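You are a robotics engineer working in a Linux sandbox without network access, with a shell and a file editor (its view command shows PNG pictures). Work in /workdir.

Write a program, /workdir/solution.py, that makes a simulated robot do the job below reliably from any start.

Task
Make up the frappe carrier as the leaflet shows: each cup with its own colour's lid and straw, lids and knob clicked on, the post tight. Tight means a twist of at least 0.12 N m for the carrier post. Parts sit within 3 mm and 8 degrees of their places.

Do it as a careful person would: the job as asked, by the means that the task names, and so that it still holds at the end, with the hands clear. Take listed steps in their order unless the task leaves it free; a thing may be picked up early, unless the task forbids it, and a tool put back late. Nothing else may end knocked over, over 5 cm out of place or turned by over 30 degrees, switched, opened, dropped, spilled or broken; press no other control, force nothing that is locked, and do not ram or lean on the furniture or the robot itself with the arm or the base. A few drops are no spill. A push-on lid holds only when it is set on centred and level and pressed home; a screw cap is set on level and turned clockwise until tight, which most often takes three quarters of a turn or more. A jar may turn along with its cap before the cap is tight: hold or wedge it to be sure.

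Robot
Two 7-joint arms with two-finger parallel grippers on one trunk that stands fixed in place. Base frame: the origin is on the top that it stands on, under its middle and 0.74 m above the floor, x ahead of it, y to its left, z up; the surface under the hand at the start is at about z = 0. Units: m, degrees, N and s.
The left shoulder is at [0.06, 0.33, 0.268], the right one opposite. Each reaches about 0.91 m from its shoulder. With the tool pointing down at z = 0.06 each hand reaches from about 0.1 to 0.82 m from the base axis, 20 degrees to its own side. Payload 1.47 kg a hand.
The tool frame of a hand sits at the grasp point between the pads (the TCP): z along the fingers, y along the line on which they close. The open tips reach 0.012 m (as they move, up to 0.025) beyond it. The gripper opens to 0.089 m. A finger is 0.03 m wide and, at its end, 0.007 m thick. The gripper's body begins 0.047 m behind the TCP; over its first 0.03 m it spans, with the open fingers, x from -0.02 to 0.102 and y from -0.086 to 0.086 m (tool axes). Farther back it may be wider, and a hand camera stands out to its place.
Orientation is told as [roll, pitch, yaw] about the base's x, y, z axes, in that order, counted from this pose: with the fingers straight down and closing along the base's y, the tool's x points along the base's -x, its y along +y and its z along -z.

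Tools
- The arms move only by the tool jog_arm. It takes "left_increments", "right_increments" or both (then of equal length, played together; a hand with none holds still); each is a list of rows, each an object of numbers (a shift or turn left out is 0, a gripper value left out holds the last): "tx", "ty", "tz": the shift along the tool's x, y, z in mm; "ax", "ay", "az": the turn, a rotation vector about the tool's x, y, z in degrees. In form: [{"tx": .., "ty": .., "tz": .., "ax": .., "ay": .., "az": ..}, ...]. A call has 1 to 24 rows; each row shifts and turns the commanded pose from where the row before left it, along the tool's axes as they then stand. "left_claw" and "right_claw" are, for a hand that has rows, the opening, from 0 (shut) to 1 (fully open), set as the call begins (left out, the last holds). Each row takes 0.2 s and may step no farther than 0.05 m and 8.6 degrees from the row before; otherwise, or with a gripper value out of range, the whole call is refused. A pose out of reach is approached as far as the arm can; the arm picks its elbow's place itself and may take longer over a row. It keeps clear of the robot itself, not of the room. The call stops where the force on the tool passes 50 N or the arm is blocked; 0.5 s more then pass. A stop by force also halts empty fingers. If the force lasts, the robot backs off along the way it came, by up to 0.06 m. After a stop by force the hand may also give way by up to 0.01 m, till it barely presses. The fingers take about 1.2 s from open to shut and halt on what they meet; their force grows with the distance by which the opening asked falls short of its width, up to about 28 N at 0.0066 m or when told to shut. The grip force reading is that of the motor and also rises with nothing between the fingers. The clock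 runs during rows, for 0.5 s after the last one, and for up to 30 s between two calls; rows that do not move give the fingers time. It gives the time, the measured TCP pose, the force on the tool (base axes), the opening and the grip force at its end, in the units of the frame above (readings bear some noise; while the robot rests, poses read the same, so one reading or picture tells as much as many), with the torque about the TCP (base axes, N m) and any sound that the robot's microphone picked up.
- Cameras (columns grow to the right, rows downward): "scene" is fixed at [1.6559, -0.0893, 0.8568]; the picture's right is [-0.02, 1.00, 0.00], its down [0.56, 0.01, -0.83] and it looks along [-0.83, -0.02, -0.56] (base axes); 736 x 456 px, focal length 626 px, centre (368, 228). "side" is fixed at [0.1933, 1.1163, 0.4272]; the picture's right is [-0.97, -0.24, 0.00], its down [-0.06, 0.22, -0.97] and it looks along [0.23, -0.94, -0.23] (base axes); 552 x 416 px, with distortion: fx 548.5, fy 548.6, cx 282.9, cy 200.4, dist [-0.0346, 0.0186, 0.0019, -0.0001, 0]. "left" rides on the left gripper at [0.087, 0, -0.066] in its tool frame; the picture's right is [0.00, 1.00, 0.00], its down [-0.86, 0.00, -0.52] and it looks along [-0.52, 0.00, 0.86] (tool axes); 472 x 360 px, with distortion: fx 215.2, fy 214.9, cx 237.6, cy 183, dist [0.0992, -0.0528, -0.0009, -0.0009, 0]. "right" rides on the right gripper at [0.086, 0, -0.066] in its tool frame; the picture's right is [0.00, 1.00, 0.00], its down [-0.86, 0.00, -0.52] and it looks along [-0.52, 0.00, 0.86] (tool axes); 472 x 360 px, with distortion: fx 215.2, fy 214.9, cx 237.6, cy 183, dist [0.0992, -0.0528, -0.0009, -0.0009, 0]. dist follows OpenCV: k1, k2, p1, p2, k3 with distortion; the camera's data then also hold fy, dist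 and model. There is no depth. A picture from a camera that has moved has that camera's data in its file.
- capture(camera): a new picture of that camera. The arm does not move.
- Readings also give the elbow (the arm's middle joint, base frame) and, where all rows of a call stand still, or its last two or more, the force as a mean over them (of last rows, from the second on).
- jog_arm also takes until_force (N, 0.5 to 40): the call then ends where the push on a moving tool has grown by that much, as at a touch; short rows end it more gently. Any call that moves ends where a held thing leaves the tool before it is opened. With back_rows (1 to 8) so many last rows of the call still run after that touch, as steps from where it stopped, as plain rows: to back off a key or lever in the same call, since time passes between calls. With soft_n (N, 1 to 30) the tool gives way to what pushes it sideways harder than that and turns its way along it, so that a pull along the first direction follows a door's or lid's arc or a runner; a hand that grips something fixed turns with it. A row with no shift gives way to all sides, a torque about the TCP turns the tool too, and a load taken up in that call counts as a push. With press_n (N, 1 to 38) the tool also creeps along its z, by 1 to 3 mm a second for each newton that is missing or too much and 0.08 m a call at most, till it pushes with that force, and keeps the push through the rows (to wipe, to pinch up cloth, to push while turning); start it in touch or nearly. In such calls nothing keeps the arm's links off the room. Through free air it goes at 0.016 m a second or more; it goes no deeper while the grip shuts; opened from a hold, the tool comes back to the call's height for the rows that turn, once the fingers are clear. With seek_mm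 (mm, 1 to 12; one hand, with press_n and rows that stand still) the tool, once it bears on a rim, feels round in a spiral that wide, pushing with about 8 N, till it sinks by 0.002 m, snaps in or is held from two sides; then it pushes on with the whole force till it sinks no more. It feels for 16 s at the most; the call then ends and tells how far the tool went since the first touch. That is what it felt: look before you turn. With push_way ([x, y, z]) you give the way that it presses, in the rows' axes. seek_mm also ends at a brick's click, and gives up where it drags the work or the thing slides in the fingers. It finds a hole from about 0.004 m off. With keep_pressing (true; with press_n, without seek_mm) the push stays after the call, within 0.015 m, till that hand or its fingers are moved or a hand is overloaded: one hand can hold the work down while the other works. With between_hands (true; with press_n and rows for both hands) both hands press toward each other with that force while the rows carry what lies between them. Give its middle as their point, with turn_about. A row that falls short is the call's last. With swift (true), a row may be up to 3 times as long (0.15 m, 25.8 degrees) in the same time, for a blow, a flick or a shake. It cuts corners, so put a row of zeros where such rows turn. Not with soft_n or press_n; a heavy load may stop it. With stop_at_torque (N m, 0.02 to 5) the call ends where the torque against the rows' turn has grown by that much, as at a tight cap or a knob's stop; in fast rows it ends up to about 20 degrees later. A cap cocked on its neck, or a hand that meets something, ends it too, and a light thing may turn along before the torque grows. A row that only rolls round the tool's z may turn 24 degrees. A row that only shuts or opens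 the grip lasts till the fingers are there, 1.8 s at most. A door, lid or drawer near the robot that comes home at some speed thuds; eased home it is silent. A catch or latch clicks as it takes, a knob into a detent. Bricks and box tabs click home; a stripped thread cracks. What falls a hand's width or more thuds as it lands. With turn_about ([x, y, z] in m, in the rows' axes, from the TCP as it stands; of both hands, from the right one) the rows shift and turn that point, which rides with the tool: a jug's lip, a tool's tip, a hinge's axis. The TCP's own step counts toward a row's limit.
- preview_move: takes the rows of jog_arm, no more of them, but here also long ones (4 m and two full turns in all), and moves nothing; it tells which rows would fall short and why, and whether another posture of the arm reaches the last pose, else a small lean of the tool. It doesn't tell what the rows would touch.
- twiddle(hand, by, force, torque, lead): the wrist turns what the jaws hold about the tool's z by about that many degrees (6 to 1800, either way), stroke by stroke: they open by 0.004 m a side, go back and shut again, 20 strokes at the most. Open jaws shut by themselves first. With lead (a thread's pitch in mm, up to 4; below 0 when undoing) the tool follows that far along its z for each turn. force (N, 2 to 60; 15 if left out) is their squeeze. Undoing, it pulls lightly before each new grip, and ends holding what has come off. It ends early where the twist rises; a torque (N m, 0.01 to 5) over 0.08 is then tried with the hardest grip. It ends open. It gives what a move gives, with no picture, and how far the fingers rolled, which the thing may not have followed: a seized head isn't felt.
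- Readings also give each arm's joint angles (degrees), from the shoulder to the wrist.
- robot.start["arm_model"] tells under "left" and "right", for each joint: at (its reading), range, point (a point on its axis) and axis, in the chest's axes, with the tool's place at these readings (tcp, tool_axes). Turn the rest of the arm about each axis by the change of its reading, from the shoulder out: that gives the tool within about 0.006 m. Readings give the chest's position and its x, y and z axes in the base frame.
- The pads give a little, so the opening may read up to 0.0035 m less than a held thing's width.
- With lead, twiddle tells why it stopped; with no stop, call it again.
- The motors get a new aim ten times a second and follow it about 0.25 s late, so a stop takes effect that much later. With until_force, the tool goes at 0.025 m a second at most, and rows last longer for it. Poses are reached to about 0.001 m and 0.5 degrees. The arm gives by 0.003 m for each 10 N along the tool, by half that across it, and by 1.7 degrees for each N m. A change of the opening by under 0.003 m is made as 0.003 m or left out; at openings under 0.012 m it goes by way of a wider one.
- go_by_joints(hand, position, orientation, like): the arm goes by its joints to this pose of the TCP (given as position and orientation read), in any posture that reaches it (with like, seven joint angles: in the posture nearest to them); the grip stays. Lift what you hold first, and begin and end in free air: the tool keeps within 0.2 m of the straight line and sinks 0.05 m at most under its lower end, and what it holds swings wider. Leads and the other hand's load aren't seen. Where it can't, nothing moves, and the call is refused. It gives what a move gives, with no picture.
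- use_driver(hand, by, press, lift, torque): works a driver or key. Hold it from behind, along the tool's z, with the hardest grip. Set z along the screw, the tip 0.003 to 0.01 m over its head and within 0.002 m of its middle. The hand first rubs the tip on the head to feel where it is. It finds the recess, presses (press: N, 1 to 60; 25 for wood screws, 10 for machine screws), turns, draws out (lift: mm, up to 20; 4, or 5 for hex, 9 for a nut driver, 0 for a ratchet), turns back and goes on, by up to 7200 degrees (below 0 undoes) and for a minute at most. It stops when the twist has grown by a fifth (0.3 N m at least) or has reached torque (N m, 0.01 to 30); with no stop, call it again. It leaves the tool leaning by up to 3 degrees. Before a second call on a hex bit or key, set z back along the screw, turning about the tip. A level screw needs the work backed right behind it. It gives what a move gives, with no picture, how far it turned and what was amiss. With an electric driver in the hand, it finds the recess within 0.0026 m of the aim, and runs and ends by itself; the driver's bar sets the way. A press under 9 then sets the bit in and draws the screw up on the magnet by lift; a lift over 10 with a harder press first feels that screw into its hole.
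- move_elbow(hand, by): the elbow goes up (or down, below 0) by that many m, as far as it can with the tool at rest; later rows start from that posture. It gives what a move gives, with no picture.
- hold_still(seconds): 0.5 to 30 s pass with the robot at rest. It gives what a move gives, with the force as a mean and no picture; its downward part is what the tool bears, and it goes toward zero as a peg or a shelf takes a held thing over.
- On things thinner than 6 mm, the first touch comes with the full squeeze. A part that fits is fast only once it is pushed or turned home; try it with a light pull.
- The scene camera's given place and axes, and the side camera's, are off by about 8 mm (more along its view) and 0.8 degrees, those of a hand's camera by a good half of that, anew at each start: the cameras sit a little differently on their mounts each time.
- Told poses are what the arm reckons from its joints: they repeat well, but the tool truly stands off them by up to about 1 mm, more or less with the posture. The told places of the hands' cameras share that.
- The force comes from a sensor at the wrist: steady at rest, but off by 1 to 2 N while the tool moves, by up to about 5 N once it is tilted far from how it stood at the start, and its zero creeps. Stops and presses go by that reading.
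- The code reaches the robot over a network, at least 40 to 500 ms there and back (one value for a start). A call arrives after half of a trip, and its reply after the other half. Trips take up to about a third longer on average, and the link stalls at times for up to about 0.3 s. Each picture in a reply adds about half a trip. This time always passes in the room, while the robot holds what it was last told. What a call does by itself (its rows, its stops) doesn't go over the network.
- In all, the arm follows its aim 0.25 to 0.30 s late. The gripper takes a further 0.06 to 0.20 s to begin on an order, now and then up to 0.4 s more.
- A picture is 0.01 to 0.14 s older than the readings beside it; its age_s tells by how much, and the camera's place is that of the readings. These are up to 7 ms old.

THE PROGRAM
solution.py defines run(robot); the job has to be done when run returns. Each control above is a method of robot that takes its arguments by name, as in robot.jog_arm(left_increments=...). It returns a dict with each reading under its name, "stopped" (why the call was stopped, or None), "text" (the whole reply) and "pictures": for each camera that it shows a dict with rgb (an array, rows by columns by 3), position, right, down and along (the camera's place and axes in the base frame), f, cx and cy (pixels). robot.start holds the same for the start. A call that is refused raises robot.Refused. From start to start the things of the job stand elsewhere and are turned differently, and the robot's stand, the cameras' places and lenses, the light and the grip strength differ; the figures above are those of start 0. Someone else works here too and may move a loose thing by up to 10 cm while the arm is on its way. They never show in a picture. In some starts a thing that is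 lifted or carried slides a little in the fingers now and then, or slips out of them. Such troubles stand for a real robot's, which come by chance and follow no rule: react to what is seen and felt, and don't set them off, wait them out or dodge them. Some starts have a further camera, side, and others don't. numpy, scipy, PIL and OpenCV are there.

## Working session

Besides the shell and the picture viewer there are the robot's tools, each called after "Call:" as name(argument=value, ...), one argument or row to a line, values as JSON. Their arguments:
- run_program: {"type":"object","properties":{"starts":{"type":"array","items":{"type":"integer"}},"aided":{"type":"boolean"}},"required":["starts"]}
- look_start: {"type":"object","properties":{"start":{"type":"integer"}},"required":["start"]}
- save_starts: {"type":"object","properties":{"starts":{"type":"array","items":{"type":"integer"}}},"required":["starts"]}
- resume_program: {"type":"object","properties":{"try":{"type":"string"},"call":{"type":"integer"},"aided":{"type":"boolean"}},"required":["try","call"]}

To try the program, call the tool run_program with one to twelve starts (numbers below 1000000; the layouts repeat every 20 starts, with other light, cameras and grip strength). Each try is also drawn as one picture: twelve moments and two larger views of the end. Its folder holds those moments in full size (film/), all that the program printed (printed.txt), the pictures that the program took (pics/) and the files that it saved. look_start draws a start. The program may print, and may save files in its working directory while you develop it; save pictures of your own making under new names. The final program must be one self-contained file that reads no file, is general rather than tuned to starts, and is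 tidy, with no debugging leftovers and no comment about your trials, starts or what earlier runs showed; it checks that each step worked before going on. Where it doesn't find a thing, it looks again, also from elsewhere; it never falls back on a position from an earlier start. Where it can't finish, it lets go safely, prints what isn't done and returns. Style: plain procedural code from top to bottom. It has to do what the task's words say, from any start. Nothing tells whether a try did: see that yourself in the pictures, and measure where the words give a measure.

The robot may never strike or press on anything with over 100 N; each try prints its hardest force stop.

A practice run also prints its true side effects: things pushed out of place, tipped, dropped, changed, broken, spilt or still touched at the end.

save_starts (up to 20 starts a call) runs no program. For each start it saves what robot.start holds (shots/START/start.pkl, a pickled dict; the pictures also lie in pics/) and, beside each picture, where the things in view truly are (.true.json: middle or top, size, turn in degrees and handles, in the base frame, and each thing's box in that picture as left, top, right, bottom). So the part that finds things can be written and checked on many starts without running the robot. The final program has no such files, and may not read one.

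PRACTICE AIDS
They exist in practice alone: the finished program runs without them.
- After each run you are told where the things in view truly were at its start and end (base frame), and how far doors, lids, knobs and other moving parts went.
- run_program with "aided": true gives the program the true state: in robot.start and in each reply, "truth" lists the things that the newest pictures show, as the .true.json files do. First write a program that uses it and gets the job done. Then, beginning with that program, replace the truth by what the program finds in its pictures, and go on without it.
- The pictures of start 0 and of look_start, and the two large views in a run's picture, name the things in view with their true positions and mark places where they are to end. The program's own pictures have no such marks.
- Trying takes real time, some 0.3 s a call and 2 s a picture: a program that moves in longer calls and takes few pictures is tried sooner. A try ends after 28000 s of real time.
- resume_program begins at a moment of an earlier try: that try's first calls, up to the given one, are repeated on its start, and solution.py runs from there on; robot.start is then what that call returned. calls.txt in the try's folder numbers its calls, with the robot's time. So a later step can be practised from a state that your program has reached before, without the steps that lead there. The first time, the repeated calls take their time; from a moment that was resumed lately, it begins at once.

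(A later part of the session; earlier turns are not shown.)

Call:
run_program(
  starts=[100,101,102,103,104,105,106,107,108,109,110,111],
  aided=false,
)

```text
start 100: the program ran to its end; ended at 1097 s after 469 calls; force stops 0; side effects: none; picture: runs/018_start100/film.png
truly, at the start (base frame, m): red frappe cup middle [0.616, -0.285, 0.058], turned -110.0 degrees; red drinking straw middle [0.271, 0.09, 0.085], turned 135.0 degrees; blue frappe cup middle [0.52, -0.3, 0.058], turned 133.0 degrees; blue drinking straw middle [0.22, 0.141, 0.085], turned 135.0 degrees; yellow frappe cup middle [0.454, -0.252, 0.058], turned -169.0 degrees; yellow drinking straw middle [0.296, 0.064, 0.085], turned 135.0 degrees; green frappe cup middle [0.628, -0.404, 0.058], turned -20.0 degrees; green drinking straw middle [0.245, 0.115, 0.085], turned 135.0 degrees; milk portion pot middle [0.357, -0.148, 0.022], turned -130.0 degrees; milk portion pot middle [0.536, 0.037, 0.022], turned 30.0 degrees; milk portion pot middle [0.284, 0.192, 0.022], turned 168.0 degrees; milk portion pot middle [0.214, 0.067, 0.022], turned 115.0 degrees; coffee tin middle [0.392, 0.143, 0.042], turned -57.0 degrees; sugar tin middle [0.368, 0.032, 0.042], turned -162.0 degrees; carrier post middle [0.301, -0.039, 0.089], turned 135.0 degrees; carrying knob middle [0.267, 0.012, 0.025], turned -108.0 degrees
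truly, at the end (base frame, m): red frappe cup middle [0.507, -0.166, 0.066], turned 165.0 degrees; red drinking straw middle [0.507, -0.165, 0.095], turned 112.0 degrees; blue frappe cup middle [0.442, -0.101, 0.066], turned -97.0 degrees; blue drinking straw middle [0.442, -0.102, 0.095], turned 84.0 degrees; yellow frappe cup middle [0.571, -0.103, 0.066], turned -169.0 degrees; yellow drinking straw middle [0.571, -0.103, 0.095], turned 102.0 degrees; green frappe cup middle [0.505, -0.038, 0.066], turned 83.0 degrees; green drinking straw middle [0.505, -0.038, 0.095], turned 108.0 degrees; milk portion pot middle [0.546, -0.221, 0.03], turned -108.0 degrees; milk portion pot middle [0.626, -0.141, 0.03], turned 31.0 degrees; milk portion pot middle [0.466, 0.016, 0.03], turned 163.0 degrees; milk portion pot middle [0.388, -0.063, 0.03], turned 20.0 degrees; coffee tin middle [0.586, -0.181, 0.05], turned -52.0 degrees; sugar tin middle [0.428, -0.023, 0.05], turned -164.0 degrees; carrier post middle [0.506, -0.102, 0.109], turned 126.0 degrees; carrying knob middle [0.506, -0.102, 0.195], turned -102.0 degrees
All parts are in place.

start 101: the program ran to its end; ended at 1175 s after 511 calls; force stops 0; side effects: none; picture: runs/018_start101/film.png
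truly, at the start (base frame, m): red frappe cup middle [0.535, -0.272, 0.058], turned 3.0 degrees; red drinking straw middle [0.2, 0.09, 0.085], turned 135.0 degrees; blue frappe cup middle [0.479, -0.344, 0.058], turned -30.0 degrees; blue drinking straw middle [0.149, 0.141, 0.085], turned 135.0 degrees; yellow frappe cup middle [0.315, -0.288, 0.026], turned 130.0 degrees; yellow drinking straw middle [0.226, 0.064, 0.085], turned 135.0 degrees; green frappe cup middle [0.574, -0.376, 0.058], turned 135.0 degrees; green drinking straw middle [0.175, 0.115, 0.085], turned 135.0 degrees; milk portion pot middle [0.276, -0.127, 0.022], turned 59.0 degrees; milk portion pot middle [0.379, 0.144, 0.022], turned -10.0 degrees; milk portion pot middle [0.194, -0.063, 0.022], turned -138.0 degrees; milk portion pot middle [0.457, 0.073, 0.022], turned 113.0 degrees; coffee tin middle [0.272, 0.124, 0.042], turned 135.0 degrees; sugar tin middle [0.325, 0.064, 0.042], turned 135.0 degrees; carrier post middle [0.23, -0.039, 0.089], turned 135.0 degrees; carrying knob middle [0.26, 0.021, 0.025], turned 57.0 degrees
truly, at the end (base frame, m): red frappe cup middle [0.437, -0.167, 0.066], turned -57.0 degrees; red drinking straw middle [0.437, -0.166, 0.095], turned 110.0 degrees; blue frappe cup middle [0.372, -0.1, 0.066], turned 152.0 degrees; blue drinking straw middle [0.372, -0.1, 0.095], turned 84.0 degrees; yellow frappe cup middle [0.499, -0.103, 0.066], turned 111.0 degrees; yellow drinking straw middle [0.5, -0.104, 0.095], turned 100.0 degrees; green frappe cup middle [0.433, -0.04, 0.066], turned -124.0 degrees; green drinking straw middle [0.433, -0.039, 0.095], turned 122.0 degrees; milk portion pot middle [0.474, -0.222, 0.03], turned 160.0 degrees; milk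 portion pot middle [0.396, 0.017, 0.03], turned -57.0 degrees; milk portion pot middle [0.316, -0.062, 0.03], turned -137.0 degrees; milk portion pot middle [0.553, -0.142, 0.03], turned 105.0 degrees; coffee tin middle [0.514, -0.182, 0.05], turned 31.0 degrees; sugar tin middle [0.356, -0.023, 0.05], turned 127.0 degrees; carrier post middle [0.435, -0.102, 0.109], turned 133.0 degrees; carrying knob middle [0.435, -0.102, 0.195], turned 93.0 degrees
All parts are in place.

start 102: the program ran to its end; ended at 2002 s after 843 calls; force stops 0; side effects: none; picture: runs/018_start102/film.png
truly, at the start (base frame, m): red frappe cup middle [0.508, -0.397, 0.025], turned -40.0 degrees; red drinking straw middle [0.271, 0.09, 0.085], turned 135.0 degrees; blue frappe cup middle [0.435, -0.318, 0.025], turned 131.0 degrees; blue drinking straw middle [0.22, 0.141, 0.085], turned 135.0 degrees; yellow frappe cup middle [0.67, -0.035, 0.058], turned -24.0 degrees; yellow drinking straw middle [0.296, 0.064, 0.085], turned 135.0 degrees; green frappe cup middle [0.63, -0.405, 0.058], turned -123.0 degrees; green drinking straw middle [0.245, 0.115, 0.085], turned 135.0 degrees; milk portion pot middle [0.235, -0.008, 0.022], turned -28.0 degrees; milk portion pot middle [0.57, 0.069, 0.022], turned -148.0 degrees; milk portion pot middle [0.269, 0.186, 0.022], turned -67.0 degrees; milk portion pot middle [0.393, 0.238, 0.022], turned 42.0 degrees; coffee tin middle [0.343, 0.124, 0.042], turned 135.0 degrees; sugar tin middle [0.383, 0.05, 0.042], turned 41.0 degrees; carrier post middle [0.301, -0.039, 0.089], turned 135.0 degrees; carrying knob middle [0.322, 0.028, 0.025], turned 126.0 degrees
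truly, at the end (base frame, m): red frappe cup middle [0.507, -0.166, 0.066], turned -154.0 degrees; red drinking straw middle [0.507, -0.166, 0.095], turned 104.0 degrees; blue frappe cup middle [0.442, -0.101, 0.066], turned -139.0 degrees; blue drinking straw middle [0.442, -0.102, 0.095], turned 77.0 degrees; yellow frappe cup middle [0.569, -0.104, 0.066], turned -134.0 degrees; yellow drinking straw middle [0.57, -0.105, 0.095], turned 130.0 degrees; green frappe cup middle [0.504, -0.039, 0.066], turned -59.0 degrees; green drinking straw middle [0.503, -0.038, 0.095], turned 118.0 degrees; milk portion pot middle [0.545, -0.221, 0.03], turned -70.0 degrees; milk portion pot middle [0.625, -0.142, 0.03], turned -143.0 degrees; milk portion pot middle [0.387, -0.063, 0.03], turned -105.0 degrees; milk portion pot middle [0.465, 0.015, 0.03], turned 13.0 degrees; coffee tin middle [0.585, -0.182, 0.05], turned 128.0 degrees; sugar tin middle [0.426, -0.025, 0.05], turned 41.0 degrees; carrier post middle [0.505, -0.103, 0.109], turned 130.0 degrees; carrying knob middle [0.505, -0.103, 0.195], turned 104.0 degrees
milk pot 3: the milk pot 3 slipped out of the fingers
red cup: the red cup slipped out of the fingers
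blue cup: the blue cup slipped out of the fingers
yellow straw: the yellow straw slipped out of the fingers
yellow straw: the yellow straw slipped out of the fingers
yellow straw: the arm was stopped: it fell short
yellow straw: the arm was stopped: it fell short
yellow straw: the arm was stopped: it fell short
yellow straw: the arm was stopped: it fell short
yellow straw: the arm was stopped: it fell short
All parts are in place.

start 103: the program ran to its end; ended at 1131 s after 493 calls; force stops 0; side effects: none; picture: runs/018_start103/film.png
truly, at the start (base frame, m): red frappe cup middle [0.61, -0.281, 0.058], turned 135.0 degrees; red drinking straw middle [0.235, 0.054, 0.085], turned 135.0 degrees; blue frappe cup middle [0.496, -0.352, 0.058], turned 136.0 degrees; blue drinking straw middle [0.185, 0.105, 0.085], turned 135.0 degrees; yellow frappe cup middle [0.653, -0.356, 0.058], turned 36.0 degrees; yellow drinking straw middle [0.261, 0.029, 0.085], turned 135.0 degrees; green frappe cup middle [0.59, -0.428, 0.058], turned -140.0 degrees; green drinking straw middle [0.21, 0.08, 0.085], turned 135.0 degrees; milk portion pot middle [0.322, -0.18, 0.022], turned -127.0 degrees; milk portion pot middle [0.45, 0.057, 0.022], turned 8.0 degrees; milk portion pot middle [0.165, 0.038, 0.022], turned -24.0 degrees; milk portion pot middle [0.338, 0.236, 0.022], turned -102.0 degrees; coffee tin middle [0.33, 0.114, 0.042], turned -53.0 degrees; sugar tin middle [0.344, 0.002, 0.042], turned 48.0 degrees; carrier post middle [0.265, -0.074, 0.089], turned 135.0 degrees; carrying knob middle [0.311, -0.047, 0.025], turned -151.0 degrees
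truly, at the end (base frame, m): red frappe cup middle [0.469, -0.202, 0.066], turned 62.0 degrees; red drinking straw middle [0.469, -0.203, 0.095], turned 110.0 degrees; blue frappe cup middle [0.405, -0.136, 0.066], turned -70.0 degrees; blue drinking straw middle [0.405, -0.135, 0.095], turned 91.0 degrees; yellow frappe cup middle [0.533, -0.141, 0.066], turned 39.0 degrees; yellow drinking straw middle [0.534, -0.141, 0.095], turned 84.0 degrees; green frappe cup middle [0.468, -0.075, 0.066], turned -33.0 degrees; green drinking straw middle [0.469, -0.074, 0.095], turned 106.0 degrees; milk portion pot middle [0.506, -0.258, 0.03], turned -133.0 degrees; milk portion pot middle [0.587, -0.181, 0.03], turned 18.0 degrees; milk portion pot middle [0.351, -0.096, 0.03], turned -98.0 degrees; milk portion pot middle [0.431, -0.019, 0.03], turned -101.0 degrees; coffee tin middle [0.547, -0.22, 0.05], turned -116.0 degrees; sugar tin middle [0.392, -0.058, 0.05], turned 51.0 degrees; carrier post middle [0.469, -0.139, 0.109], turned 141.0 degrees; carrying knob middle [0.469, -0.139, 0.195], turned -151.0 degrees
All parts are in place.

start 104: the program ran to its end; ended at 1193 s after 524 calls; force stops 0; side effects: none; picture: runs/018_start104/film.png
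truly, at the start (base frame, m): red frappe cup middle [0.61, -0.281, 0.058], turned 135.0 degrees; red drinking straw middle [0.235, 0.054, 0.085], turned 135.0 degrees; blue frappe cup middle [0.465, -0.406, 0.033], turned -61.0 degrees; blue drinking straw middle [0.185, 0.105, 0.085], turned 135.0 degrees; yellow frappe cup middle [0.644, -0.067, 0.058], turned 68.0 degrees; yellow drinking straw middle [0.261, 0.029, 0.085], turned 135.0 degrees; green frappe cup middle [0.624, -0.411, 0.058], turned -134.0 degrees; green drinking straw middle [0.21, 0.08, 0.085], turned 135.0 degrees; milk portion pot middle [0.47, 0.091, 0.022], turned 161.0 degrees; milk portion pot middle [0.377, 0.125, 0.022], turned 175.0 degrees; milk portion pot middle [0.138, 0.029, 0.022], turned -45.0 degrees; milk portion pot middle [0.238, 0.112, 0.022], turned 77.0 degrees; coffee tin middle [0.325, 0.069, 0.042], turned -152.0 degrees; sugar tin middle [0.307, -0.023, 0.042], turned -128.0 degrees; carrier post middle [0.265, -0.074, 0.089], turned 135.0 degrees; carrying knob middle [0.219, -0.028, 0.025], turned 135.0 degrees
truly, at the end (base frame, m): red frappe cup middle [0.472, -0.2, 0.066], turned 35.0 degrees; red drinking straw middle [0.471, -0.2, 0.095], turned 113.0 degrees; blue frappe cup middle [0.406, -0.136, 0.066], turned -29.0 degrees; blue drinking straw middle [0.407, -0.137, 0.095], turned 87.0 degrees; yellow frappe cup middle [0.534, -0.137, 0.066], turned 100.0 degrees; yellow drinking straw middle [0.534, -0.136, 0.095], turned 103.0 degrees; green frappe cup middle [0.47, -0.073, 0.066], turned -44.0 degrees; green drinking straw middle [0.47, -0.072, 0.095], turned 109.0 degrees; milk portion pot middle [0.589, -0.176, 0.03], turned 161.0 degrees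; milk portion pot middle [0.431, -0.017, 0.03], turned 179.0 degrees; milk portion pot middle [0.352, -0.097, 0.03], turned -61.0 degrees; milk portion pot middle [0.511, -0.255, 0.03], turned -101.0 degrees; coffee tin middle [0.551, -0.216, 0.05], turned 136.0 degrees; sugar tin middle [0.391, -0.057, 0.05], turned -52.0 degrees; carrier post middle [0.471, -0.137, 0.109], turned 125.0 degrees; carrying knob middle [0.471, -0.137, 0.195], turned 129.0 degrees
All parts are in place.

start 105: the program ran to its end; ended at 1275 s after 529 calls; force stops 0; side effects: none; picture: runs/018_start105/film.png
truly, at the start (base frame, m): red frappe cup middle [0.58, -0.335, 0.058], turned -125.0 degrees; red drinking straw middle [0.235, 0.054, 0.085], turned 135.0 degrees; blue frappe cup middle [0.642, -0.119, 0.058], turned -70.0 degrees; blue drinking straw middle [0.185, 0.105, 0.085], turned 135.0 degrees; yellow frappe cup middle [0.669, -0.368, 0.058], turned -170.0 degrees; yellow drinking straw middle [0.261, 0.029, 0.085], turned 135.0 degrees; green frappe cup middle [0.595, -0.438, 0.058], turned 69.0 degrees; green drinking straw middle [0.21, 0.08, 0.085], turned 135.0 degrees; milk portion pot middle [0.08, 0.141, 0.015], turned 42.0 degrees; milk portion pot middle [0.344, 0.154, 0.022], turned 121.0 degrees; milk portion pot middle [0.228, 0.156, 0.022], turned -88.0 degrees; milk portion pot middle [0.486, 0.091, 0.022], turned 137.0 degrees; coffee tin middle [0.308, 0.088, 0.042], turned 135.0 degrees; sugar tin middle [0.381, 0.042, 0.042], turned -150.0 degrees; carrier post middle [0.265, -0.074, 0.089], turned 135.0 degrees; carrying knob middle [0.199, -0.007, 0.025], turned 68.0 degrees
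truly, at the end (base frame, m): red frappe cup middle [0.47, -0.201, 0.066], turned 144.0 degrees; red drinking straw middle [0.469, -0.201, 0.095], turned 107.0 degrees; blue frappe cup middle [0.405, -0.136, 0.066], turned 24.0 degrees; blue drinking straw middle [0.405, -0.136, 0.095], turned 91.0 degrees; yellow frappe cup middle [0.534, -0.138, 0.066], turned -149.0 degrees; yellow drinking straw middle [0.533, -0.138, 0.095], turned 111.0 degrees; green frappe cup middle [0.468, -0.075, 0.066], turned 167.0 degrees; green drinking straw middle [0.468, -0.074, 0.095], turned 117.0 degrees; milk portion pot middle [0.352, -0.098, 0.03], turned 71.0 degrees; milk portion pot middle [0.43, -0.018, 0.03], turned 156.0 degrees; milk portion pot middle [0.509, -0.255, 0.03], turned 155.0 degrees; milk portion pot middle [0.588, -0.177, 0.03], turned 124.0 degrees; coffee tin middle [0.549, -0.217, 0.05], turned 116.0 degrees; sugar tin middle [0.39, -0.058, 0.05], turned -155.0 degrees; carrier post middle [0.47, -0.137, 0.109], turned 138.0 degrees; carrying knob middle [0.47, -0.137, 0.195], turned 5.0 degrees
All parts are in place.

start 106: the program ran to its end; ended at 1232 s after 508 calls; force stops 0; side effects: none; picture: runs/018_start106/film.png
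truly, at the start (base frame, m): red frappe cup middle [0.645, -0.246, 0.058], turned 135.0 degrees; red drinking straw middle [0.271, 0.09, 0.085], turned 135.0 degrees; blue frappe cup middle [0.482, -0.276, 0.058], turned 48.0 degrees; blue drinking straw middle [0.22, 0.141, 0.085], turned 135.0 degrees; yellow frappe cup middle [0.71, -0.291, 0.058], turned 153.0 degrees; yellow drinking straw middle [0.296, 0.064, 0.085], turned 135.0 degrees; green frappe cup middle [0.629, -0.394, 0.058], turned -179.0 degrees; green drinking straw middle [0.245, 0.115, 0.085], turned 135.0 degrees; milk portion pot middle [0.53, 0.065, 0.022], turned 64.0 degrees; milk portion pot middle [0.443, 0.114, 0.022], turned 44.0 degrees; milk portion pot middle [0.409, 0.26, 0.018], turned 163.0 degrees; milk portion pot middle [0.223, 0.05, 0.022], turned 9.0 degrees; coffee tin middle [0.33, 0.021, 0.042], turned -15.0 degrees; sugar tin middle [0.367, 0.088, 0.042], turned -160.0 degrees; carrier post middle [0.301, -0.039, 0.089], turned 135.0 degrees; carrying knob middle [0.421, 0.059, 0.025], turned -56.0 degrees
truly, at the end (base frame, m): red frappe cup middle [0.503, -0.167, 0.066], turned 40.0 degrees; red drinking straw middle [0.504, -0.167, 0.095], turned 105.0 degrees; blue frappe cup middle [0.441, -0.098, 0.066], turned -169.0 degrees; blue drinking straw middle [0.441, -0.098, 0.095], turned 76.0 degrees; yellow frappe cup middle [0.568, -0.107, 0.066], turned 79.0 degrees; yellow drinking straw middle [0.568, -0.107, 0.095], turned 94.0 degrees; green frappe cup middle [0.506, -0.04, 0.066], turned -116.0 degrees; green drinking straw middle [0.506, -0.041, 0.095], turned 102.0 degrees; milk portion pot middle [0.619, -0.149, 0.03], turned 88.0 degrees; milk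 portion pot middle [0.538, -0.224, 0.03], turned 36.0 degrees; milk portion pot middle [0.47, 0.016, 0.03], turned 93.0 degrees; milk portion pot middle [0.387, -0.059, 0.03], turned 99.0 degrees; coffee tin middle [0.58, -0.186, 0.05], turned -18.0 degrees; sugar tin middle [0.429, -0.021, 0.05], turned -155.0 degrees; carrier post middle [0.504, -0.104, 0.109], turned 139.0 degrees; carrying knob middle [0.504, -0.104, 0.195], turned -51.0 degrees
All parts are in place.

start 107: the program ran to its end; ended at 2807 s after 1075 calls; force stops 0; side effects: none; picture: runs/018_start107/film.png
truly, at the start (base frame, m): red frappe cup middle [0.645, -0.246, 0.058], turned 135.0 degrees; red drinking straw middle [0.271, 0.09, 0.085], turned 135.0 degrees; blue frappe cup middle [0.467, -0.265, 0.058], turned 29.0 degrees; blue drinking straw middle [0.22, 0.141, 0.085], turned 135.0 degrees; yellow frappe cup middle [0.534, -0.317, 0.058], turned -36.0 degrees; yellow drinking straw middle [0.296, 0.064, 0.085], turned 135.0 degrees; green frappe cup middle [0.712, -0.293, 0.058], turned -51.0 degrees; green drinking straw middle [0.245, 0.115, 0.085], turned 135.0 degrees; milk portion pot middle [0.248, -0.09, 0.015], turned -44.0 degrees; milk portion pot middle [0.346, 0.211, 0.022], turned -79.0 degrees; milk portion pot middle [0.56, 0.061, 0.022], turned -46.0 degrees; milk portion pot middle [0.257, 0.191, 0.022], turned -118.0 degrees; coffee tin middle [0.336, 0.096, 0.042], turned -113.0 degrees; sugar tin middle [0.317, 0.009, 0.042], turned -150.0 degrees; carrier post middle [0.301, -0.039, 0.089], turned 135.0 degrees; carrying knob middle [0.245, -0.002, 0.025], turned -135.0 degrees
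truly, at the end (base frame, m): red frappe cup middle [0.506, -0.165, 0.066], turned 42.0 degrees; red drinking straw middle [0.418, -0.345, 0.004], turned 68.0 degrees; blue frappe cup middle [0.44, -0.101, 0.066], turned 165.0 degrees; blue drinking straw middle [0.44, -0.1, 0.095], turned 100.0 degrees; yellow frappe cup middle [0.57, -0.103, 0.066], turned -43.0 degrees; yellow drinking straw middle [0.57, -0.103, 0.095], turned 112.0 degrees; green frappe cup middle [0.504, -0.04, 0.066], turned -28.0 degrees; green drinking straw middle [0.503, -0.04, 0.095], turned 107.0 degrees; milk portion pot middle [0.546, -0.221, 0.03], turned -116.0 degrees; milk portion pot middle [0.466, 0.016, 0.03], turned -86.0 degrees; milk portion pot middle [0.625, -0.142, 0.03], turned -51.0 degrees; milk portion pot middle [0.387, -0.062, 0.03], turned -95.0 degrees; coffee tin middle [0.585, -0.182, 0.05], turned -102.0 degrees; sugar tin middle [0.426, -0.022, 0.05], turned -100.0 degrees; carrier post middle [0.505, -0.102, 0.109], turned 142.0 degrees; carrying knob middle [0.505, -0.102, 0.195], turned -128.0 degrees
milk pot 4: the milk pot 4 slipped out of the fingers
The red cup did not go in; trying again.
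red straw: the red straw slipped out of the fingers
red straw: there is no way to take the red straw
red straw: there is no way to take the red straw
red straw: there is no way to take the red straw
red straw: there is no way to take the red straw
red straw: there is no way to take the red straw
red straw: there is no way to take the red straw
red straw: there is no way to take the red straw
red straw: there is no way to take the red straw
red straw: there is no way to take the red straw
red straw: there is no way to take the red straw
red straw: there is no way to take the red straw
red straw: there is no way to take the red straw
red straw: there is no way to take the red straw
red straw: there is no way to take the red straw
red straw: there is no way to take the red straw
red straw: there is no way to take the red straw
red straw: there is no way to take the red straw
red straw: there is no way to take the red straw
red straw: there is no way to take the red straw
red straw: there is no way to take the red straw
red straw: there is no way to take the red straw
red straw: there is no way to take the red straw
red straw: there is no way to take the red straw
red straw: there is no way to take the red straw
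red straw: there is no way to take the red straw
red straw: there is no way to take the red straw
red straw: there is no way to take the red straw
Not done: red straw

start 108: the program ran to its end; ended at 2782 s after 963 calls; force stops 0; side effects: none; picture: runs/018_start108/film.png
truly, at the start (base frame, m): red frappe cup middle [0.65, -0.34, 0.058], turned 154.0 degrees; red drinking straw middle [0.235, 0.054, 0.085], turned 135.0 degrees; blue frappe cup middle [0.501, -0.364, 0.058], turned 94.0 degrees; blue drinking straw middle [0.185, 0.105, 0.085], turned 135.0 degrees; yellow frappe cup middle [0.38, -0.34, 0.026], turned 141.0 degrees; yellow drinking straw middle [0.261, 0.029, 0.085], turned 135.0 degrees; green frappe cup middle [0.61, -0.411, 0.058], turned 135.0 degrees; green drinking straw middle [0.21, 0.08, 0.085], turned 135.0 degrees; milk portion pot middle [0.577, -0.006, 0.022], turned -63.0 degrees; milk portion pot middle [0.146, 0.029, 0.022], turned -32.0 degrees; milk portion pot middle [0.42, 0.078, 0.022], turned 153.0 degrees; milk portion pot middle [0.317, 0.161, 0.022], turned 74.0 degrees; coffee tin middle [0.308, 0.088, 0.042], turned 135.0 degrees; sugar tin middle [0.333, 0.023, 0.042], turned 0.0 degrees; carrier post middle [0.265, -0.074, 0.089], turned 135.0 degrees; carrying knob middle [0.209, 0.004, 0.025], turned -40.0 degrees
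truly, at the end (base frame, m): red frappe cup middle [0.47, -0.202, 0.066], turned 79.0 degrees; red drinking straw middle [0.47, -0.203, 0.095], turned 108.0 degrees; blue frappe cup middle [0.406, -0.137, 0.066], turned -123.0 degrees; blue drinking straw middle [0.406, -0.137, 0.095], turned 76.0 degrees; yellow frappe cup middle [0.533, -0.139, 0.066], turned -73.0 degrees; yellow drinking straw middle [0.532, -0.139, 0.095], turned 106.0 degrees; green frappe cup middle [0.466, -0.075, 0.066], turned -124.0 degrees; green drinking straw middle [0.466, -0.075, 0.095], turned 105.0 degrees; milk portion pot middle [0.588, -0.176, 0.03], turned -58.0 degrees; milk portion pot middle [0.349, -0.098, 0.03], turned -63.0 degrees; milk portion pot middle [0.428, -0.019, 0.03], turned 135.0 degrees; milk portion pot middle [0.507, -0.257, 0.03], turned 63.0 degrees; coffee tin middle [0.548, -0.218, 0.05], turned 124.0 degrees; sugar tin middle [0.39, -0.06, 0.05], turned 37.0 degrees; carrier post middle [0.468, -0.138, 0.109], turned 165.0 degrees; carrying knob middle [0.468, -0.138, 0.195], turned -115.0 degrees
post: the fingers did not close on the post
post: the fingers did not close on the post
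post: the fingers met something on their way to the post
post: the fingers did not close on the post
post: the fingers did not close on the post
post: the fingers did not close on the post
post: the fingers did not close on the post
post: the fingers did not close on the post
post: the fingers did not close on the post
post: the fingers did not close on the post
Only 0 of 3 pictures were taken: the arm was stopped: it fell short
Only 0 of 3 pictures were taken: the arm was stopped: it fell short
Only 0 of 1 pictures were taken: the arm was stopped: it fell short
Only 0 of 1 pictures were taken: the arm was stopped: it fell short
Only 0 of 2 pictures were taken: the arm was stopped: it fell short
Only 0 of 2 pictures were taken: the arm was stopped: it fell short
post: the post is nowhere to be seen
Only 0 of 3 pictures were taken: there is no place to look from
post: the post is nowhere to be seen
yellow cup: what the fingers held doesn't look like the yellow cup
All parts are in place.

start 109: the program ran to its end; ended at 1650 s after 614 calls; force stops 0; side effects: none; picture: runs/018_start109/film.png
truly, at the start (base frame, m): red frappe cup middle [0.603, -0.061, 0.058], turned -179.0 degrees; red drinking straw middle [0.2, 0.09, 0.085], turned 135.0 degrees; blue frappe cup middle [0.471, -0.331, 0.058], turned 30.0 degrees; blue drinking straw middle [0.149, 0.141, 0.085], turned 135.0 degrees; yellow frappe cup middle [0.381, -0.25, 0.058], turned 131.0 degrees; yellow drinking straw middle [0.226, 0.064, 0.085], turned 135.0 degrees; green frappe cup middle [0.574, -0.376, 0.058], turned 135.0 degrees; green drinking straw middle [0.175, 0.115, 0.085], turned 135.0 degrees; milk portion pot middle [0.183, 0.185, 0.022], turned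 -114.0 degrees; milk portion pot middle [0.071, 0.116, 0.022], turned -98.0 degrees; milk portion pot middle [0.513, 0.057, 0.022], turned -154.0 degrees; milk portion pot middle [0.111, 0.042, 0.022], turned -81.0 degrees; coffee tin middle [0.272, 0.124, 0.042], turned 135.0 degrees; sugar tin middle [0.354, 0.067, 0.042], turned 63.0 degrees; carrier post middle [0.23, -0.039, 0.089], turned 135.0 degrees; carrying knob middle [0.253, 0.023, 0.025], turned 74.0 degrees
truly, at the end (base frame, m): red frappe cup middle [0.436, -0.165, 0.066], turned 139.0 degrees; red drinking straw middle [0.436, -0.165, 0.095], turned -37.0 degrees; blue frappe cup middle [0.37, -0.101, 0.066], turned 35.0 degrees; blue drinking straw middle [0.369, -0.101, 0.095], turned 95.0 degrees; yellow frappe cup middle [0.498, -0.104, 0.066], turned 112.0 degrees; yellow drinking straw middle [0.499, -0.104, 0.095], turned 92.0 degrees; green frappe cup middle [0.432, -0.039, 0.066], turned -149.0 degrees; green drinking straw middle [0.432, -0.04, 0.095], turned 120.0 degrees; milk portion pot middle [0.395, 0.017, 0.03], turned -64.0 degrees; milk portion pot middle [0.317, -0.062, 0.03], turned -102.0 degrees; milk portion pot middle [0.553, -0.143, 0.03], turned -149.0 degrees; milk portion pot middle [0.475, -0.22, 0.03], turned -34.0 degrees; coffee tin middle [0.513, -0.182, 0.05], turned 125.0 degrees; sugar tin middle [0.355, -0.024, 0.05], turned 64.0 degrees; carrier post middle [0.435, -0.102, 0.109], turned 137.0 degrees; carrying knob middle [0.435, -0.102, 0.195], turned 110.0 degrees
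blue cup: the blue cup slipped out of the fingers
red lid: the red lid slipped out of the fingers
red straw: the red straw slipped out of the fingers
All parts are in place.

start 110: the program ran to its end; ended at 1711 s after 711 calls; force stops 0; side effects: none; picture: runs/018_start110/film.png
truly, at the start (base frame, m): red frappe cup middle [0.653, -0.293, 0.058], turned -127.0 degrees; red drinking straw middle [0.2, 0.09, 0.085], turned 135.0 degrees; blue frappe cup middle [0.528, -0.307, 0.058], turned 55.0 degrees; blue drinking straw middle [0.149, 0.141, 0.085], turned 135.0 degrees; yellow frappe cup middle [0.341, -0.317, 0.026], turned 136.0 degrees; yellow drinking straw middle [0.226, 0.064, 0.085], turned 135.0 degrees; green frappe cup middle [0.491, -0.457, 0.026], turned 137.0 degrees; green drinking straw middle [0.175, 0.115, 0.085], turned 135.0 degrees; milk portion pot middle [0.313, -0.172, 0.022], turned -150.0 degrees; milk portion pot middle [0.257, 0.244, 0.022], turned -151.0 degrees; milk portion pot middle [0.346, 0.158, 0.022], turned 99.0 degrees; milk portion pot middle [0.105, 0.047, 0.022], turned -139.0 degrees; coffee tin middle [0.259, 0.095, 0.042], turned 109.0 degrees; sugar tin middle [0.28, 0.021, 0.042], turned -134.0 degrees; carrier post middle [0.23, -0.039, 0.089], turned 135.0 degrees; carrying knob middle [0.185, -0.003, 0.025], turned 3.0 degrees
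truly, at the end (base frame, m): red frappe cup middle [0.435, -0.166, 0.066], turned 161.0 degrees; red drinking straw middle [0.435, -0.165, 0.095], turned 108.0 degrees; blue frappe cup middle [0.37, -0.101, 0.066], turned -132.0 degrees; blue drinking straw middle [0.37, -0.1, 0.095], turned 92.0 degrees; yellow frappe cup middle [0.499, -0.103, 0.066], turned 127.0 degrees; yellow drinking straw middle [0.498, -0.103, 0.095], turned 95.0 degrees; green frappe cup middle [0.432, -0.039, 0.066], turned -150.0 degrees; green drinking straw middle [0.433, -0.039, 0.095], turned 120.0 degrees; milk portion pot middle [0.474, -0.22, 0.03], turned -71.0 degrees; milk portion pot middle [0.395, 0.017, 0.03], turned -152.0 degrees; milk portion pot middle [0.554, -0.141, 0.03], turned 98.0 degrees; milk portion pot middle [0.316, -0.061, 0.03], turned -81.0 degrees; coffee tin middle [0.513, -0.18, 0.05], turned -137.0 degrees; sugar tin middle [0.356, -0.023, 0.05], turned -95.0 degrees; carrier post middle [0.435, -0.102, 0.109], turned 137.0 degrees; carrying knob middle [0.435, -0.102, 0.195], turned 15.0 degrees
sugar tin: the sugar tin slipped out of the fingers
coffee tin: the coffee tin slipped out of the fingers
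green cup: the arm was stopped: it fell short
All parts are in place.

start 111: the program ran to its end; ended at 1319 s after 635 calls; force stops 0; side effects: none; picture: runs/018_start111/film.png
truly, at the start (base frame, m): red frappe cup middle [0.61, -0.281, 0.058], turned 135.0 degrees; red drinking straw middle [0.235, 0.054, 0.085], turned 135.0 degrees; blue frappe cup middle [0.444, -0.301, 0.058], turned 84.0 degrees; blue drinking straw middle [0.185, 0.105, 0.085], turned 135.0 degrees; yellow frappe cup middle [0.665, -0.353, 0.058], turned -113.0 degrees; yellow drinking straw middle [0.261, 0.029, 0.085], turned 135.0 degrees; green frappe cup middle [0.598, -0.416, 0.058], turned 102.0 degrees; green drinking straw middle [0.21, 0.08, 0.085], turned 135.0 degrees; milk portion pot middle [0.302, -0.162, 0.022], turned -155.0 degrees; milk portion pot middle [0.233, 0.115, 0.022], turned 163.0 degrees; milk portion pot middle [0.114, 0.111, 0.022], turned -123.0 degrees; milk portion pot middle [0.41, 0.085, 0.022], turned 0.0 degrees; coffee tin middle [0.339, 0.057, 0.042], turned 164.0 degrees; sugar tin middle [0.219, -0.043, 0.042], turned 88.0 degrees; carrier post middle [0.265, -0.074, 0.089], turned 135.0 degrees; carrying knob middle [0.305, -0.007, 0.025], turned 75.0 degrees
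truly, at the end (base frame, m): red frappe cup middle [0.47, -0.201, 0.066], turned 35.0 degrees; red drinking straw middle [0.471, -0.201, 0.095], turned 102.0 degrees; blue frappe cup middle [0.405, -0.136, 0.066], turned -131.0 degrees; blue drinking straw middle [0.405, -0.136, 0.095], turned 91.0 degrees; yellow frappe cup middle [0.534, -0.139, 0.066], turned -122.0 degrees; yellow drinking straw middle [0.534, -0.14, 0.095], turned 93.0 degrees; green frappe cup middle [0.468, -0.074, 0.066], turned -164.0 degrees; green drinking straw middle [0.468, -0.074, 0.095], turned 102.0 degrees; milk portion pot middle [0.51, -0.256, 0.03], turned -161.0 degrees; milk portion pot middle [0.431, -0.018, 0.03], turned 161.0 degrees; milk portion pot middle [0.352, -0.097, 0.03], turned 171.0 degrees; milk portion pot middle [0.588, -0.177, 0.03], turned 4.0 degrees; coffee tin middle [0.549, -0.217, 0.05], turned 127.0 degrees; sugar tin middle [0.39, -0.059, 0.05], turned 91.0 degrees; carrier post middle [0.47, -0.138, 0.109], turned 127.0 degrees; carrying knob middle [0.47, -0.138, 0.195], turned 46.0 degrees
The sugar tin did not go in; trying again.
The sugar tin did not go in; trying again.
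The sugar tin did not go in; trying again.
All parts are in place.
```

```bash
cd /workdir
cmp solution.py tmp/final_v1.py && echo same; ls runs/018_start107 runs/018_start107/film; ls runs/018_start107/pics | wc -l; ls runs/018_start107/pics | tail -4; cat tmp/sh.py
```

```text
same
runs/018_start107:
calls.txt
film
film.png
pics
printed.txt
solution.py

runs/018_start107/film:
00_0s.png
01_62s.png
02_135s.png
03_296s.png
04_424s.png
05_670s.png
06_928s.png
07_1344s.png
08_1578s.png
09_1954s.png
10_2293s.png
11_2807s.png
600
993_right.json
993_right.png
996_right.json
996_right.png
# sh.py run n1 n2 ... : sheet of raw pictures
from dev import *
run=sys.argv[1]; ims=[]
for n in map(int,sys.argv[2:]):
    im=pic_of(run,n)['rgb'][:,:,::-1].copy(); im=cv2.resize(im,(708,540),interpolation=cv2.INTER_CUBIC); cv2.putText(im,str(n),(5,20),0,0.7,(0,255,255),2); ims.append(im)
while len(ims)%2: ims.append(ims[0]*0)
cv2.imwrite('/workdir/tmp/o.png',np.vstack([np.hstack(ims[i:i+2]) for i in range(0,len(ims),2)]))
```

View /workdir/runs/018_start107/film.png

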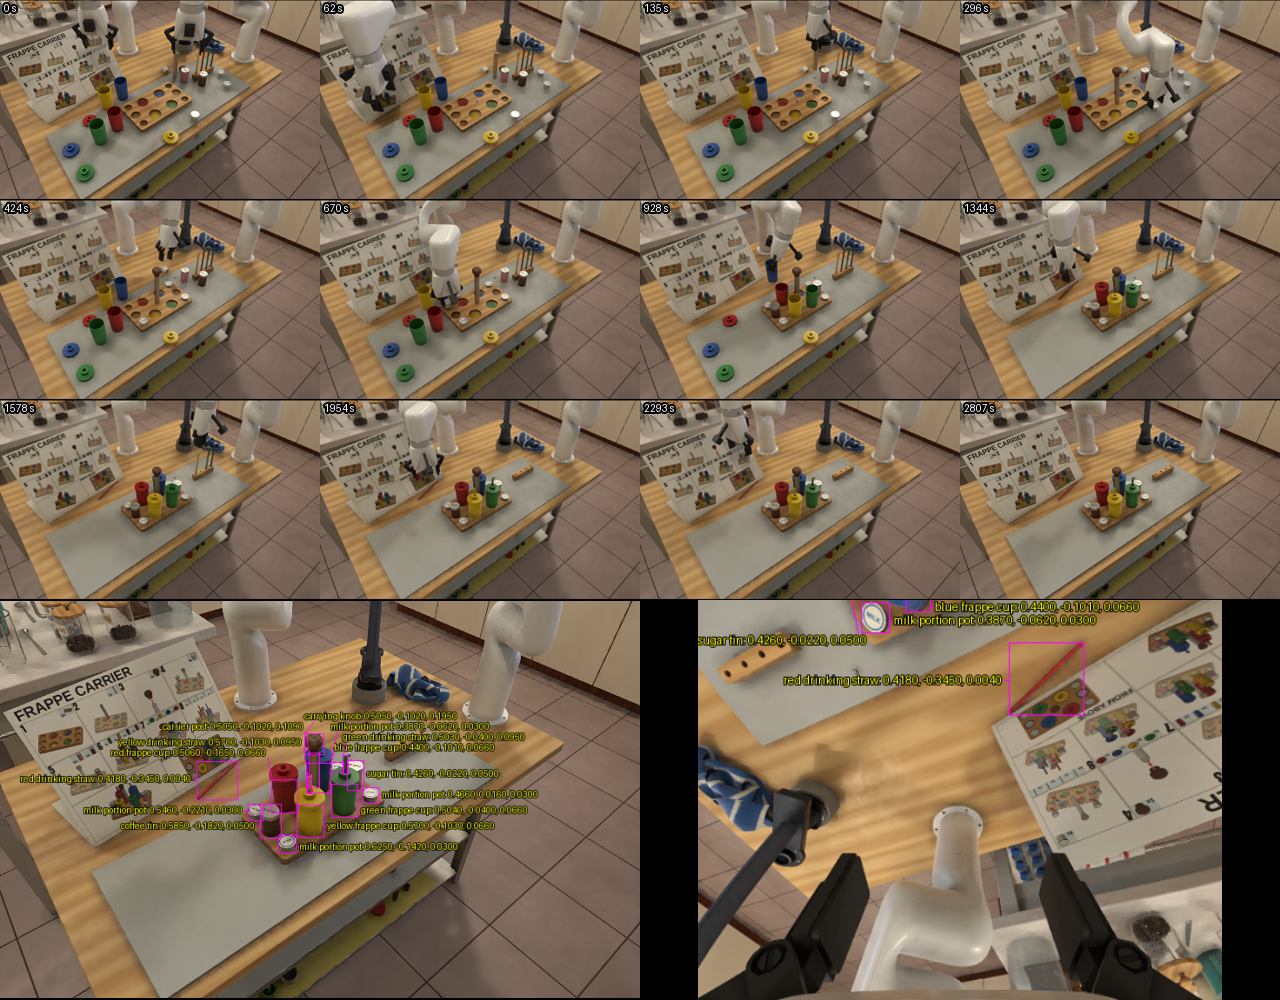

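View /workdir/runs/018_start108/film.png

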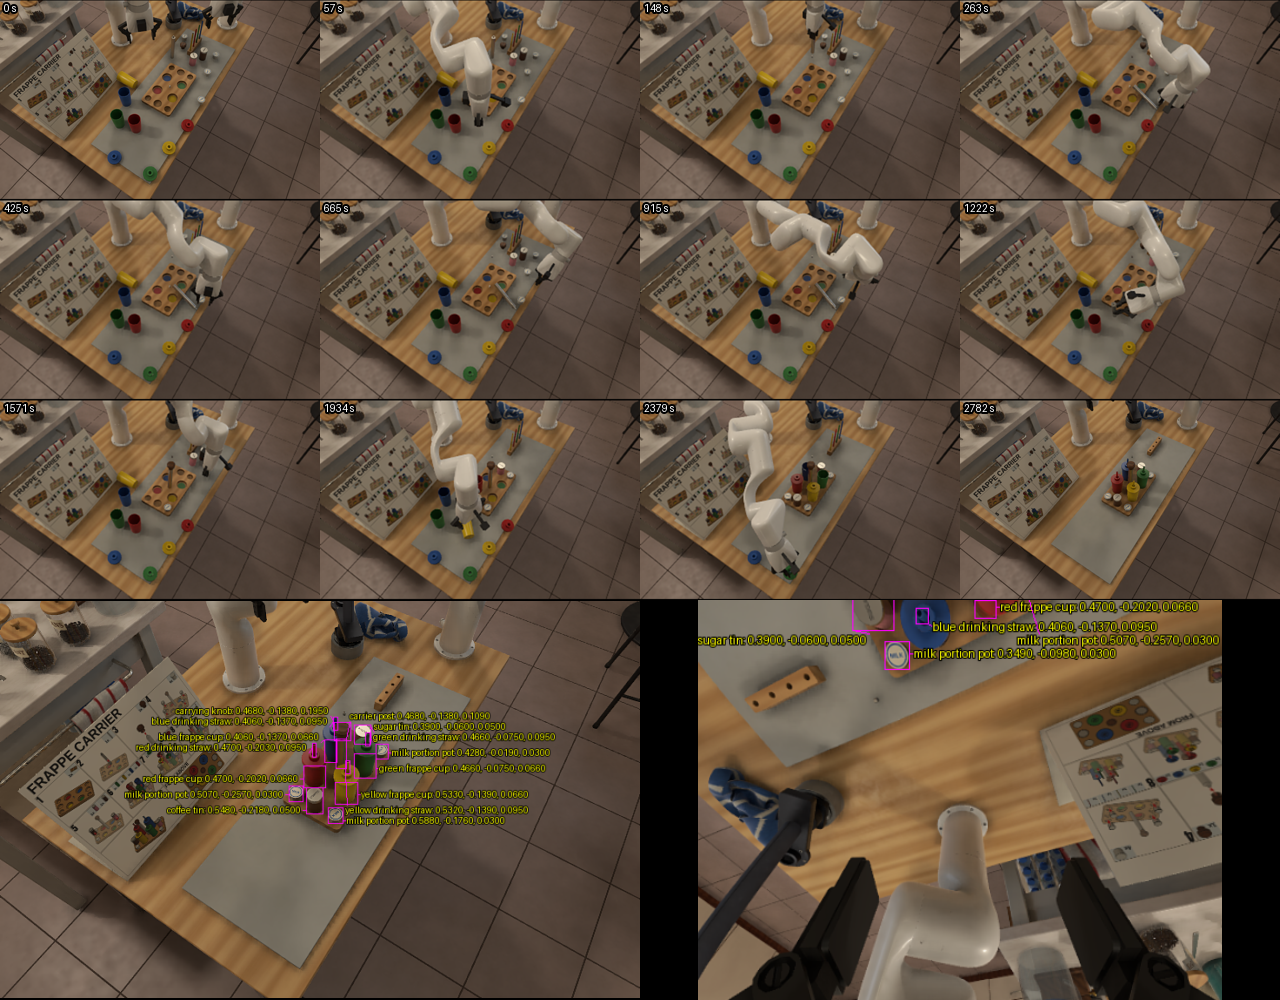

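```bash
cd /workdir && cat dev.py; sed -n 28,100p runs/018_start108/calls.txt | tr '\n' ';' | sed 's/ s / /g; s/jog_arm/j/g'; cat runs/018_start108/pics/035_right.json 2>/dev/null | head -c 900; ls runs/018_start108/pics | grep png | sort -n | head -40 | tr '\n' ' '
```

```text
import sys,glob,pickle,time,types,json
sys.path.insert(0,'/workdir')
import numpy as np, cv2
from tools import sheet,truth,start
np.set_printoptions(precision=4,suppress=True,linewidth=200)
def build():
    return ''.join(open(f).read() for f in sorted(glob.glob('/workdir/src/[a-z]_*.py')))
def load():
    src=build(); open('/workdir/tmp/built.py','w').write(src)
    M=types.ModuleType('main'); exec(compile(src,'/workdir/tmp/built.py','exec'),M.__dict__); return M
def tool_of(M,pic):
    C=np.stack([pic['right'],pic['down'],pic['along']],1)
    s,c=np.sin(np.radians(31)),np.cos(np.radians(31))
    Ct=np.array([[0,1,0],[-c,0,-s],[-s,0,c]]).T
    R=C@Ct.T
    return np.array(pic['position'])-R@[0.086,0,-0.066],R
def survey_views(M,run):
    return [M.make_view(h,r['pictures'][h],tool_of(M,r['pictures'][h]) if h!='scene' else None,0.0887) for h,r in pickle.load(open(f'/workdir/runs/{run}/log.pkl','rb')) if h!='left']
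def draw(M,view,ths,sc=2,cov=None):
    o=cv2.resize(np.clip(view['image'][:,:,::-1]*1.2,0,255).astype(np.uint8),None,fx=sc,fy=sc,interpolation=cv2.INTER_CUBIC)
    for t in ths:
        if t['p'] is None or t['kind']=='rack': continue
        X,T,w,paints=M.outline(t['kind'],t['p'][None],t['a'][None],M.camera(view)[0],120 if t['kind'] in M.SHAPES else 300)
        uv=M.project(view,X); hid=M.sample(M.cover(view,t),uv,9)[0]<X[0,:,2]
        for (x,y),k,h in zip(uv[0,:-len(paints)],w[0],hid):
            if k>0 and abs(x)<2000 and abs(y)<2000: cv2.circle(o,(int(round((x+0.5)*sc-0.5)),int(round((y+0.5)*sc-0.5))),1 if sc>2 else 0,(0,255,0) if h else (255,0,255),-1)
    if cov is not None:
        m=cv2.resize((M.cover(view,cov)>5).astype(np.uint8),None,fx=sc,fy=sc); o[cv2.morphologyEx(m,cv2.MORPH_GRADIENT,np.ones((2,2)))>0]=(0,255,255)
    return o
def true_for(M,t,T):
    key={'cup':t['colour']+' frappe cup','straw':t['colour']+' drinking straw','pot':'milk portion pot','tin':t['name'],'knob':'carrying knob','post':'carrier post'}.get(t['kind'])
    c=[x for x in T if x['name']==key]
    if not c or t['p'] is None: return None
    return min(c,key=lambda x:np.linalg.norm(x['centre']-M.middle(t)))
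def pic_of(run,n,hand='right'):
    from PIL import Image
    import os
    f=sorted([x for x in glob.glob(f'/workdir/runs/{run}/pics/*.png') if not os.path.basename(x).startswith('000')],key=lambda x:int(os.path.basename(x).split('_')[0]))[n-1]
    d=json.load(open(f[:-3]+'json')); d['rgb']=np.array(Image.open(f).convert('RGB')); return d
def snaps(run): return pickle.load(open(f'/workdir/runs/{run}/snaps.pkl','rb'))
def restore(M,run,s):
    import copy
    th,mount,white,fx=copy.deepcopy(s['pre']); M.things.clear(); M.things.update(th); M.state.update(mount=mount,white=white,fixtures=fx,hand=s['hand'])
    upgrade(M)
    v=M.make_view(s['hand'],pic_of(run,s.get('k',s['number']),s['hand']),s['tool'],s['gap']); v['number']=s['number']
    for t in M.parts():
        if t.get('held'): v['load']=M.slices(t)
    return v
def all_views(M,run,upto=99):
    import os
    n=len([x for x in glob.glob(f'/workdir/runs/{run}/pics/*.png') if not os.path.basename(x).startswith('000')]); out=[]
    for k in range(2,min(n,upto)+1):
        p=pic_of(run,k)
        if p['rgb'].shape[1]!=472: continue
        v=M.make_view('right',p,tool_of(M,p),0.0887); v['number']=k; out.append(v)
    return out
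def load_state(M,run,which=0):
    f=sorted(glob.glob(f'/workdir/runs/{run}/state_*.pkl'),key=lambda x:int(x.split('_')[-1][:-4]))[which]
    th,st=pickle.load(open(f,'rb')); M.things.clear(); M.things.update(th); M.state.update(st); upgrade(M)
def upgrade(M):
    for t in M.things.values():
        for k,v in dict(held=None,placed=False,score=0,moved=0,studied=0,faint=False,tries=0).items(): t.setdefault(k,v)
        if t['kind']=='post': t['colour']='steel'
        if t['kind']=='pot': t.setdefault('well',M.POT_WELLS[int(t['name'][-1])-1])
28 88.7 capture;29 93.7 j;30 95.2 move_elbow;31 95.6 capture;32 129.8 j;33 133.9 j;34 135.3 move_elbow;35 135.8 capture;36 137.7 j;37 140.5 j;38 142.5 j;39 144.3 j;40 144.7 capture;41 147.6 j;42 150.8 j;43 154.1 j;44 156.2 j;45 156.6 capture;46 160.3 j;47 161.9 j;48 164.1 j;49 164.5 capture;50 166.7 j;51 168.3 j;52 171.1 j;53 173.3 j;54 194.1 twiddle;55 196.6 twiddle;56 199.1 twiddle;57 201.6 twiddle;58 204.1 twiddle;59 206.6 twiddle;60 209.1 twiddle;61 211.1 j;62 213.2 j;63 217.3 j;64 217.8 capture;65 223.4 j;66 223.8 capture;67 227.9 j;68 228.3 capture;69 233.7 j;70 234.2 capture;71 240.1 j;72 245.1 j;73 245.6 capture;74 262.8 j;75 263.2 capture;76 265.4 j;77 268.4 j;78 270.4 j;79 272.2 j;80 274.0 j;81 276.2 j;82 278.1 hold_still;83 279.7 j;84 282.4 j;85 287.2 j;86 287.7 capture;87 292.4 j;88 292.9 capture;89 298.8 j;90 303.8 j;91 305.6 move_elbow;92 306.0 capture;93 318.8 j;94 319.3 capture;95 326.0 j;96 327.5 j;97 327.9 capture;98 333.3 j;99 333.7 capture;100 340.0 j;{"position": [0.4521, 0.0238, 0.2968], "right": [-0.2653, -0.9642, 0.0005], "down": [-0.8231, 0.2268, 0.5206], "along": [-0.5021, 0.1377, -0.8538], "f": 215.2, "cx": 237.6, "cy": 183.0, "fy": 214.9, "dist": [0.0992, -0.0528, -0.0009, -0.0009, 0], "model": "radial", "age_s":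 0.021}000_left.png 000_right.png 000_scene.png 000_side.png 006_scene.png 009_right.png 013_right.png 017_right.png 022_right.png 025_right.png 029_right.png 032_right.png 035_right.png 039_right.png 043_right.png 048_right.png 054_right.png 061_right.png 065_right.png 084_right.png 087_right.png 089_right.png 092_right.png 095_right.png 098_right.png 110_right.png 112_right.png 117_right.png 120_right.png 123_right.png 125_right.png 129_right.png 133_right.png 145_right.png 147_right.png 151_right.png 154_right.png 165_right.png 167_right.png 170_right.png 
```

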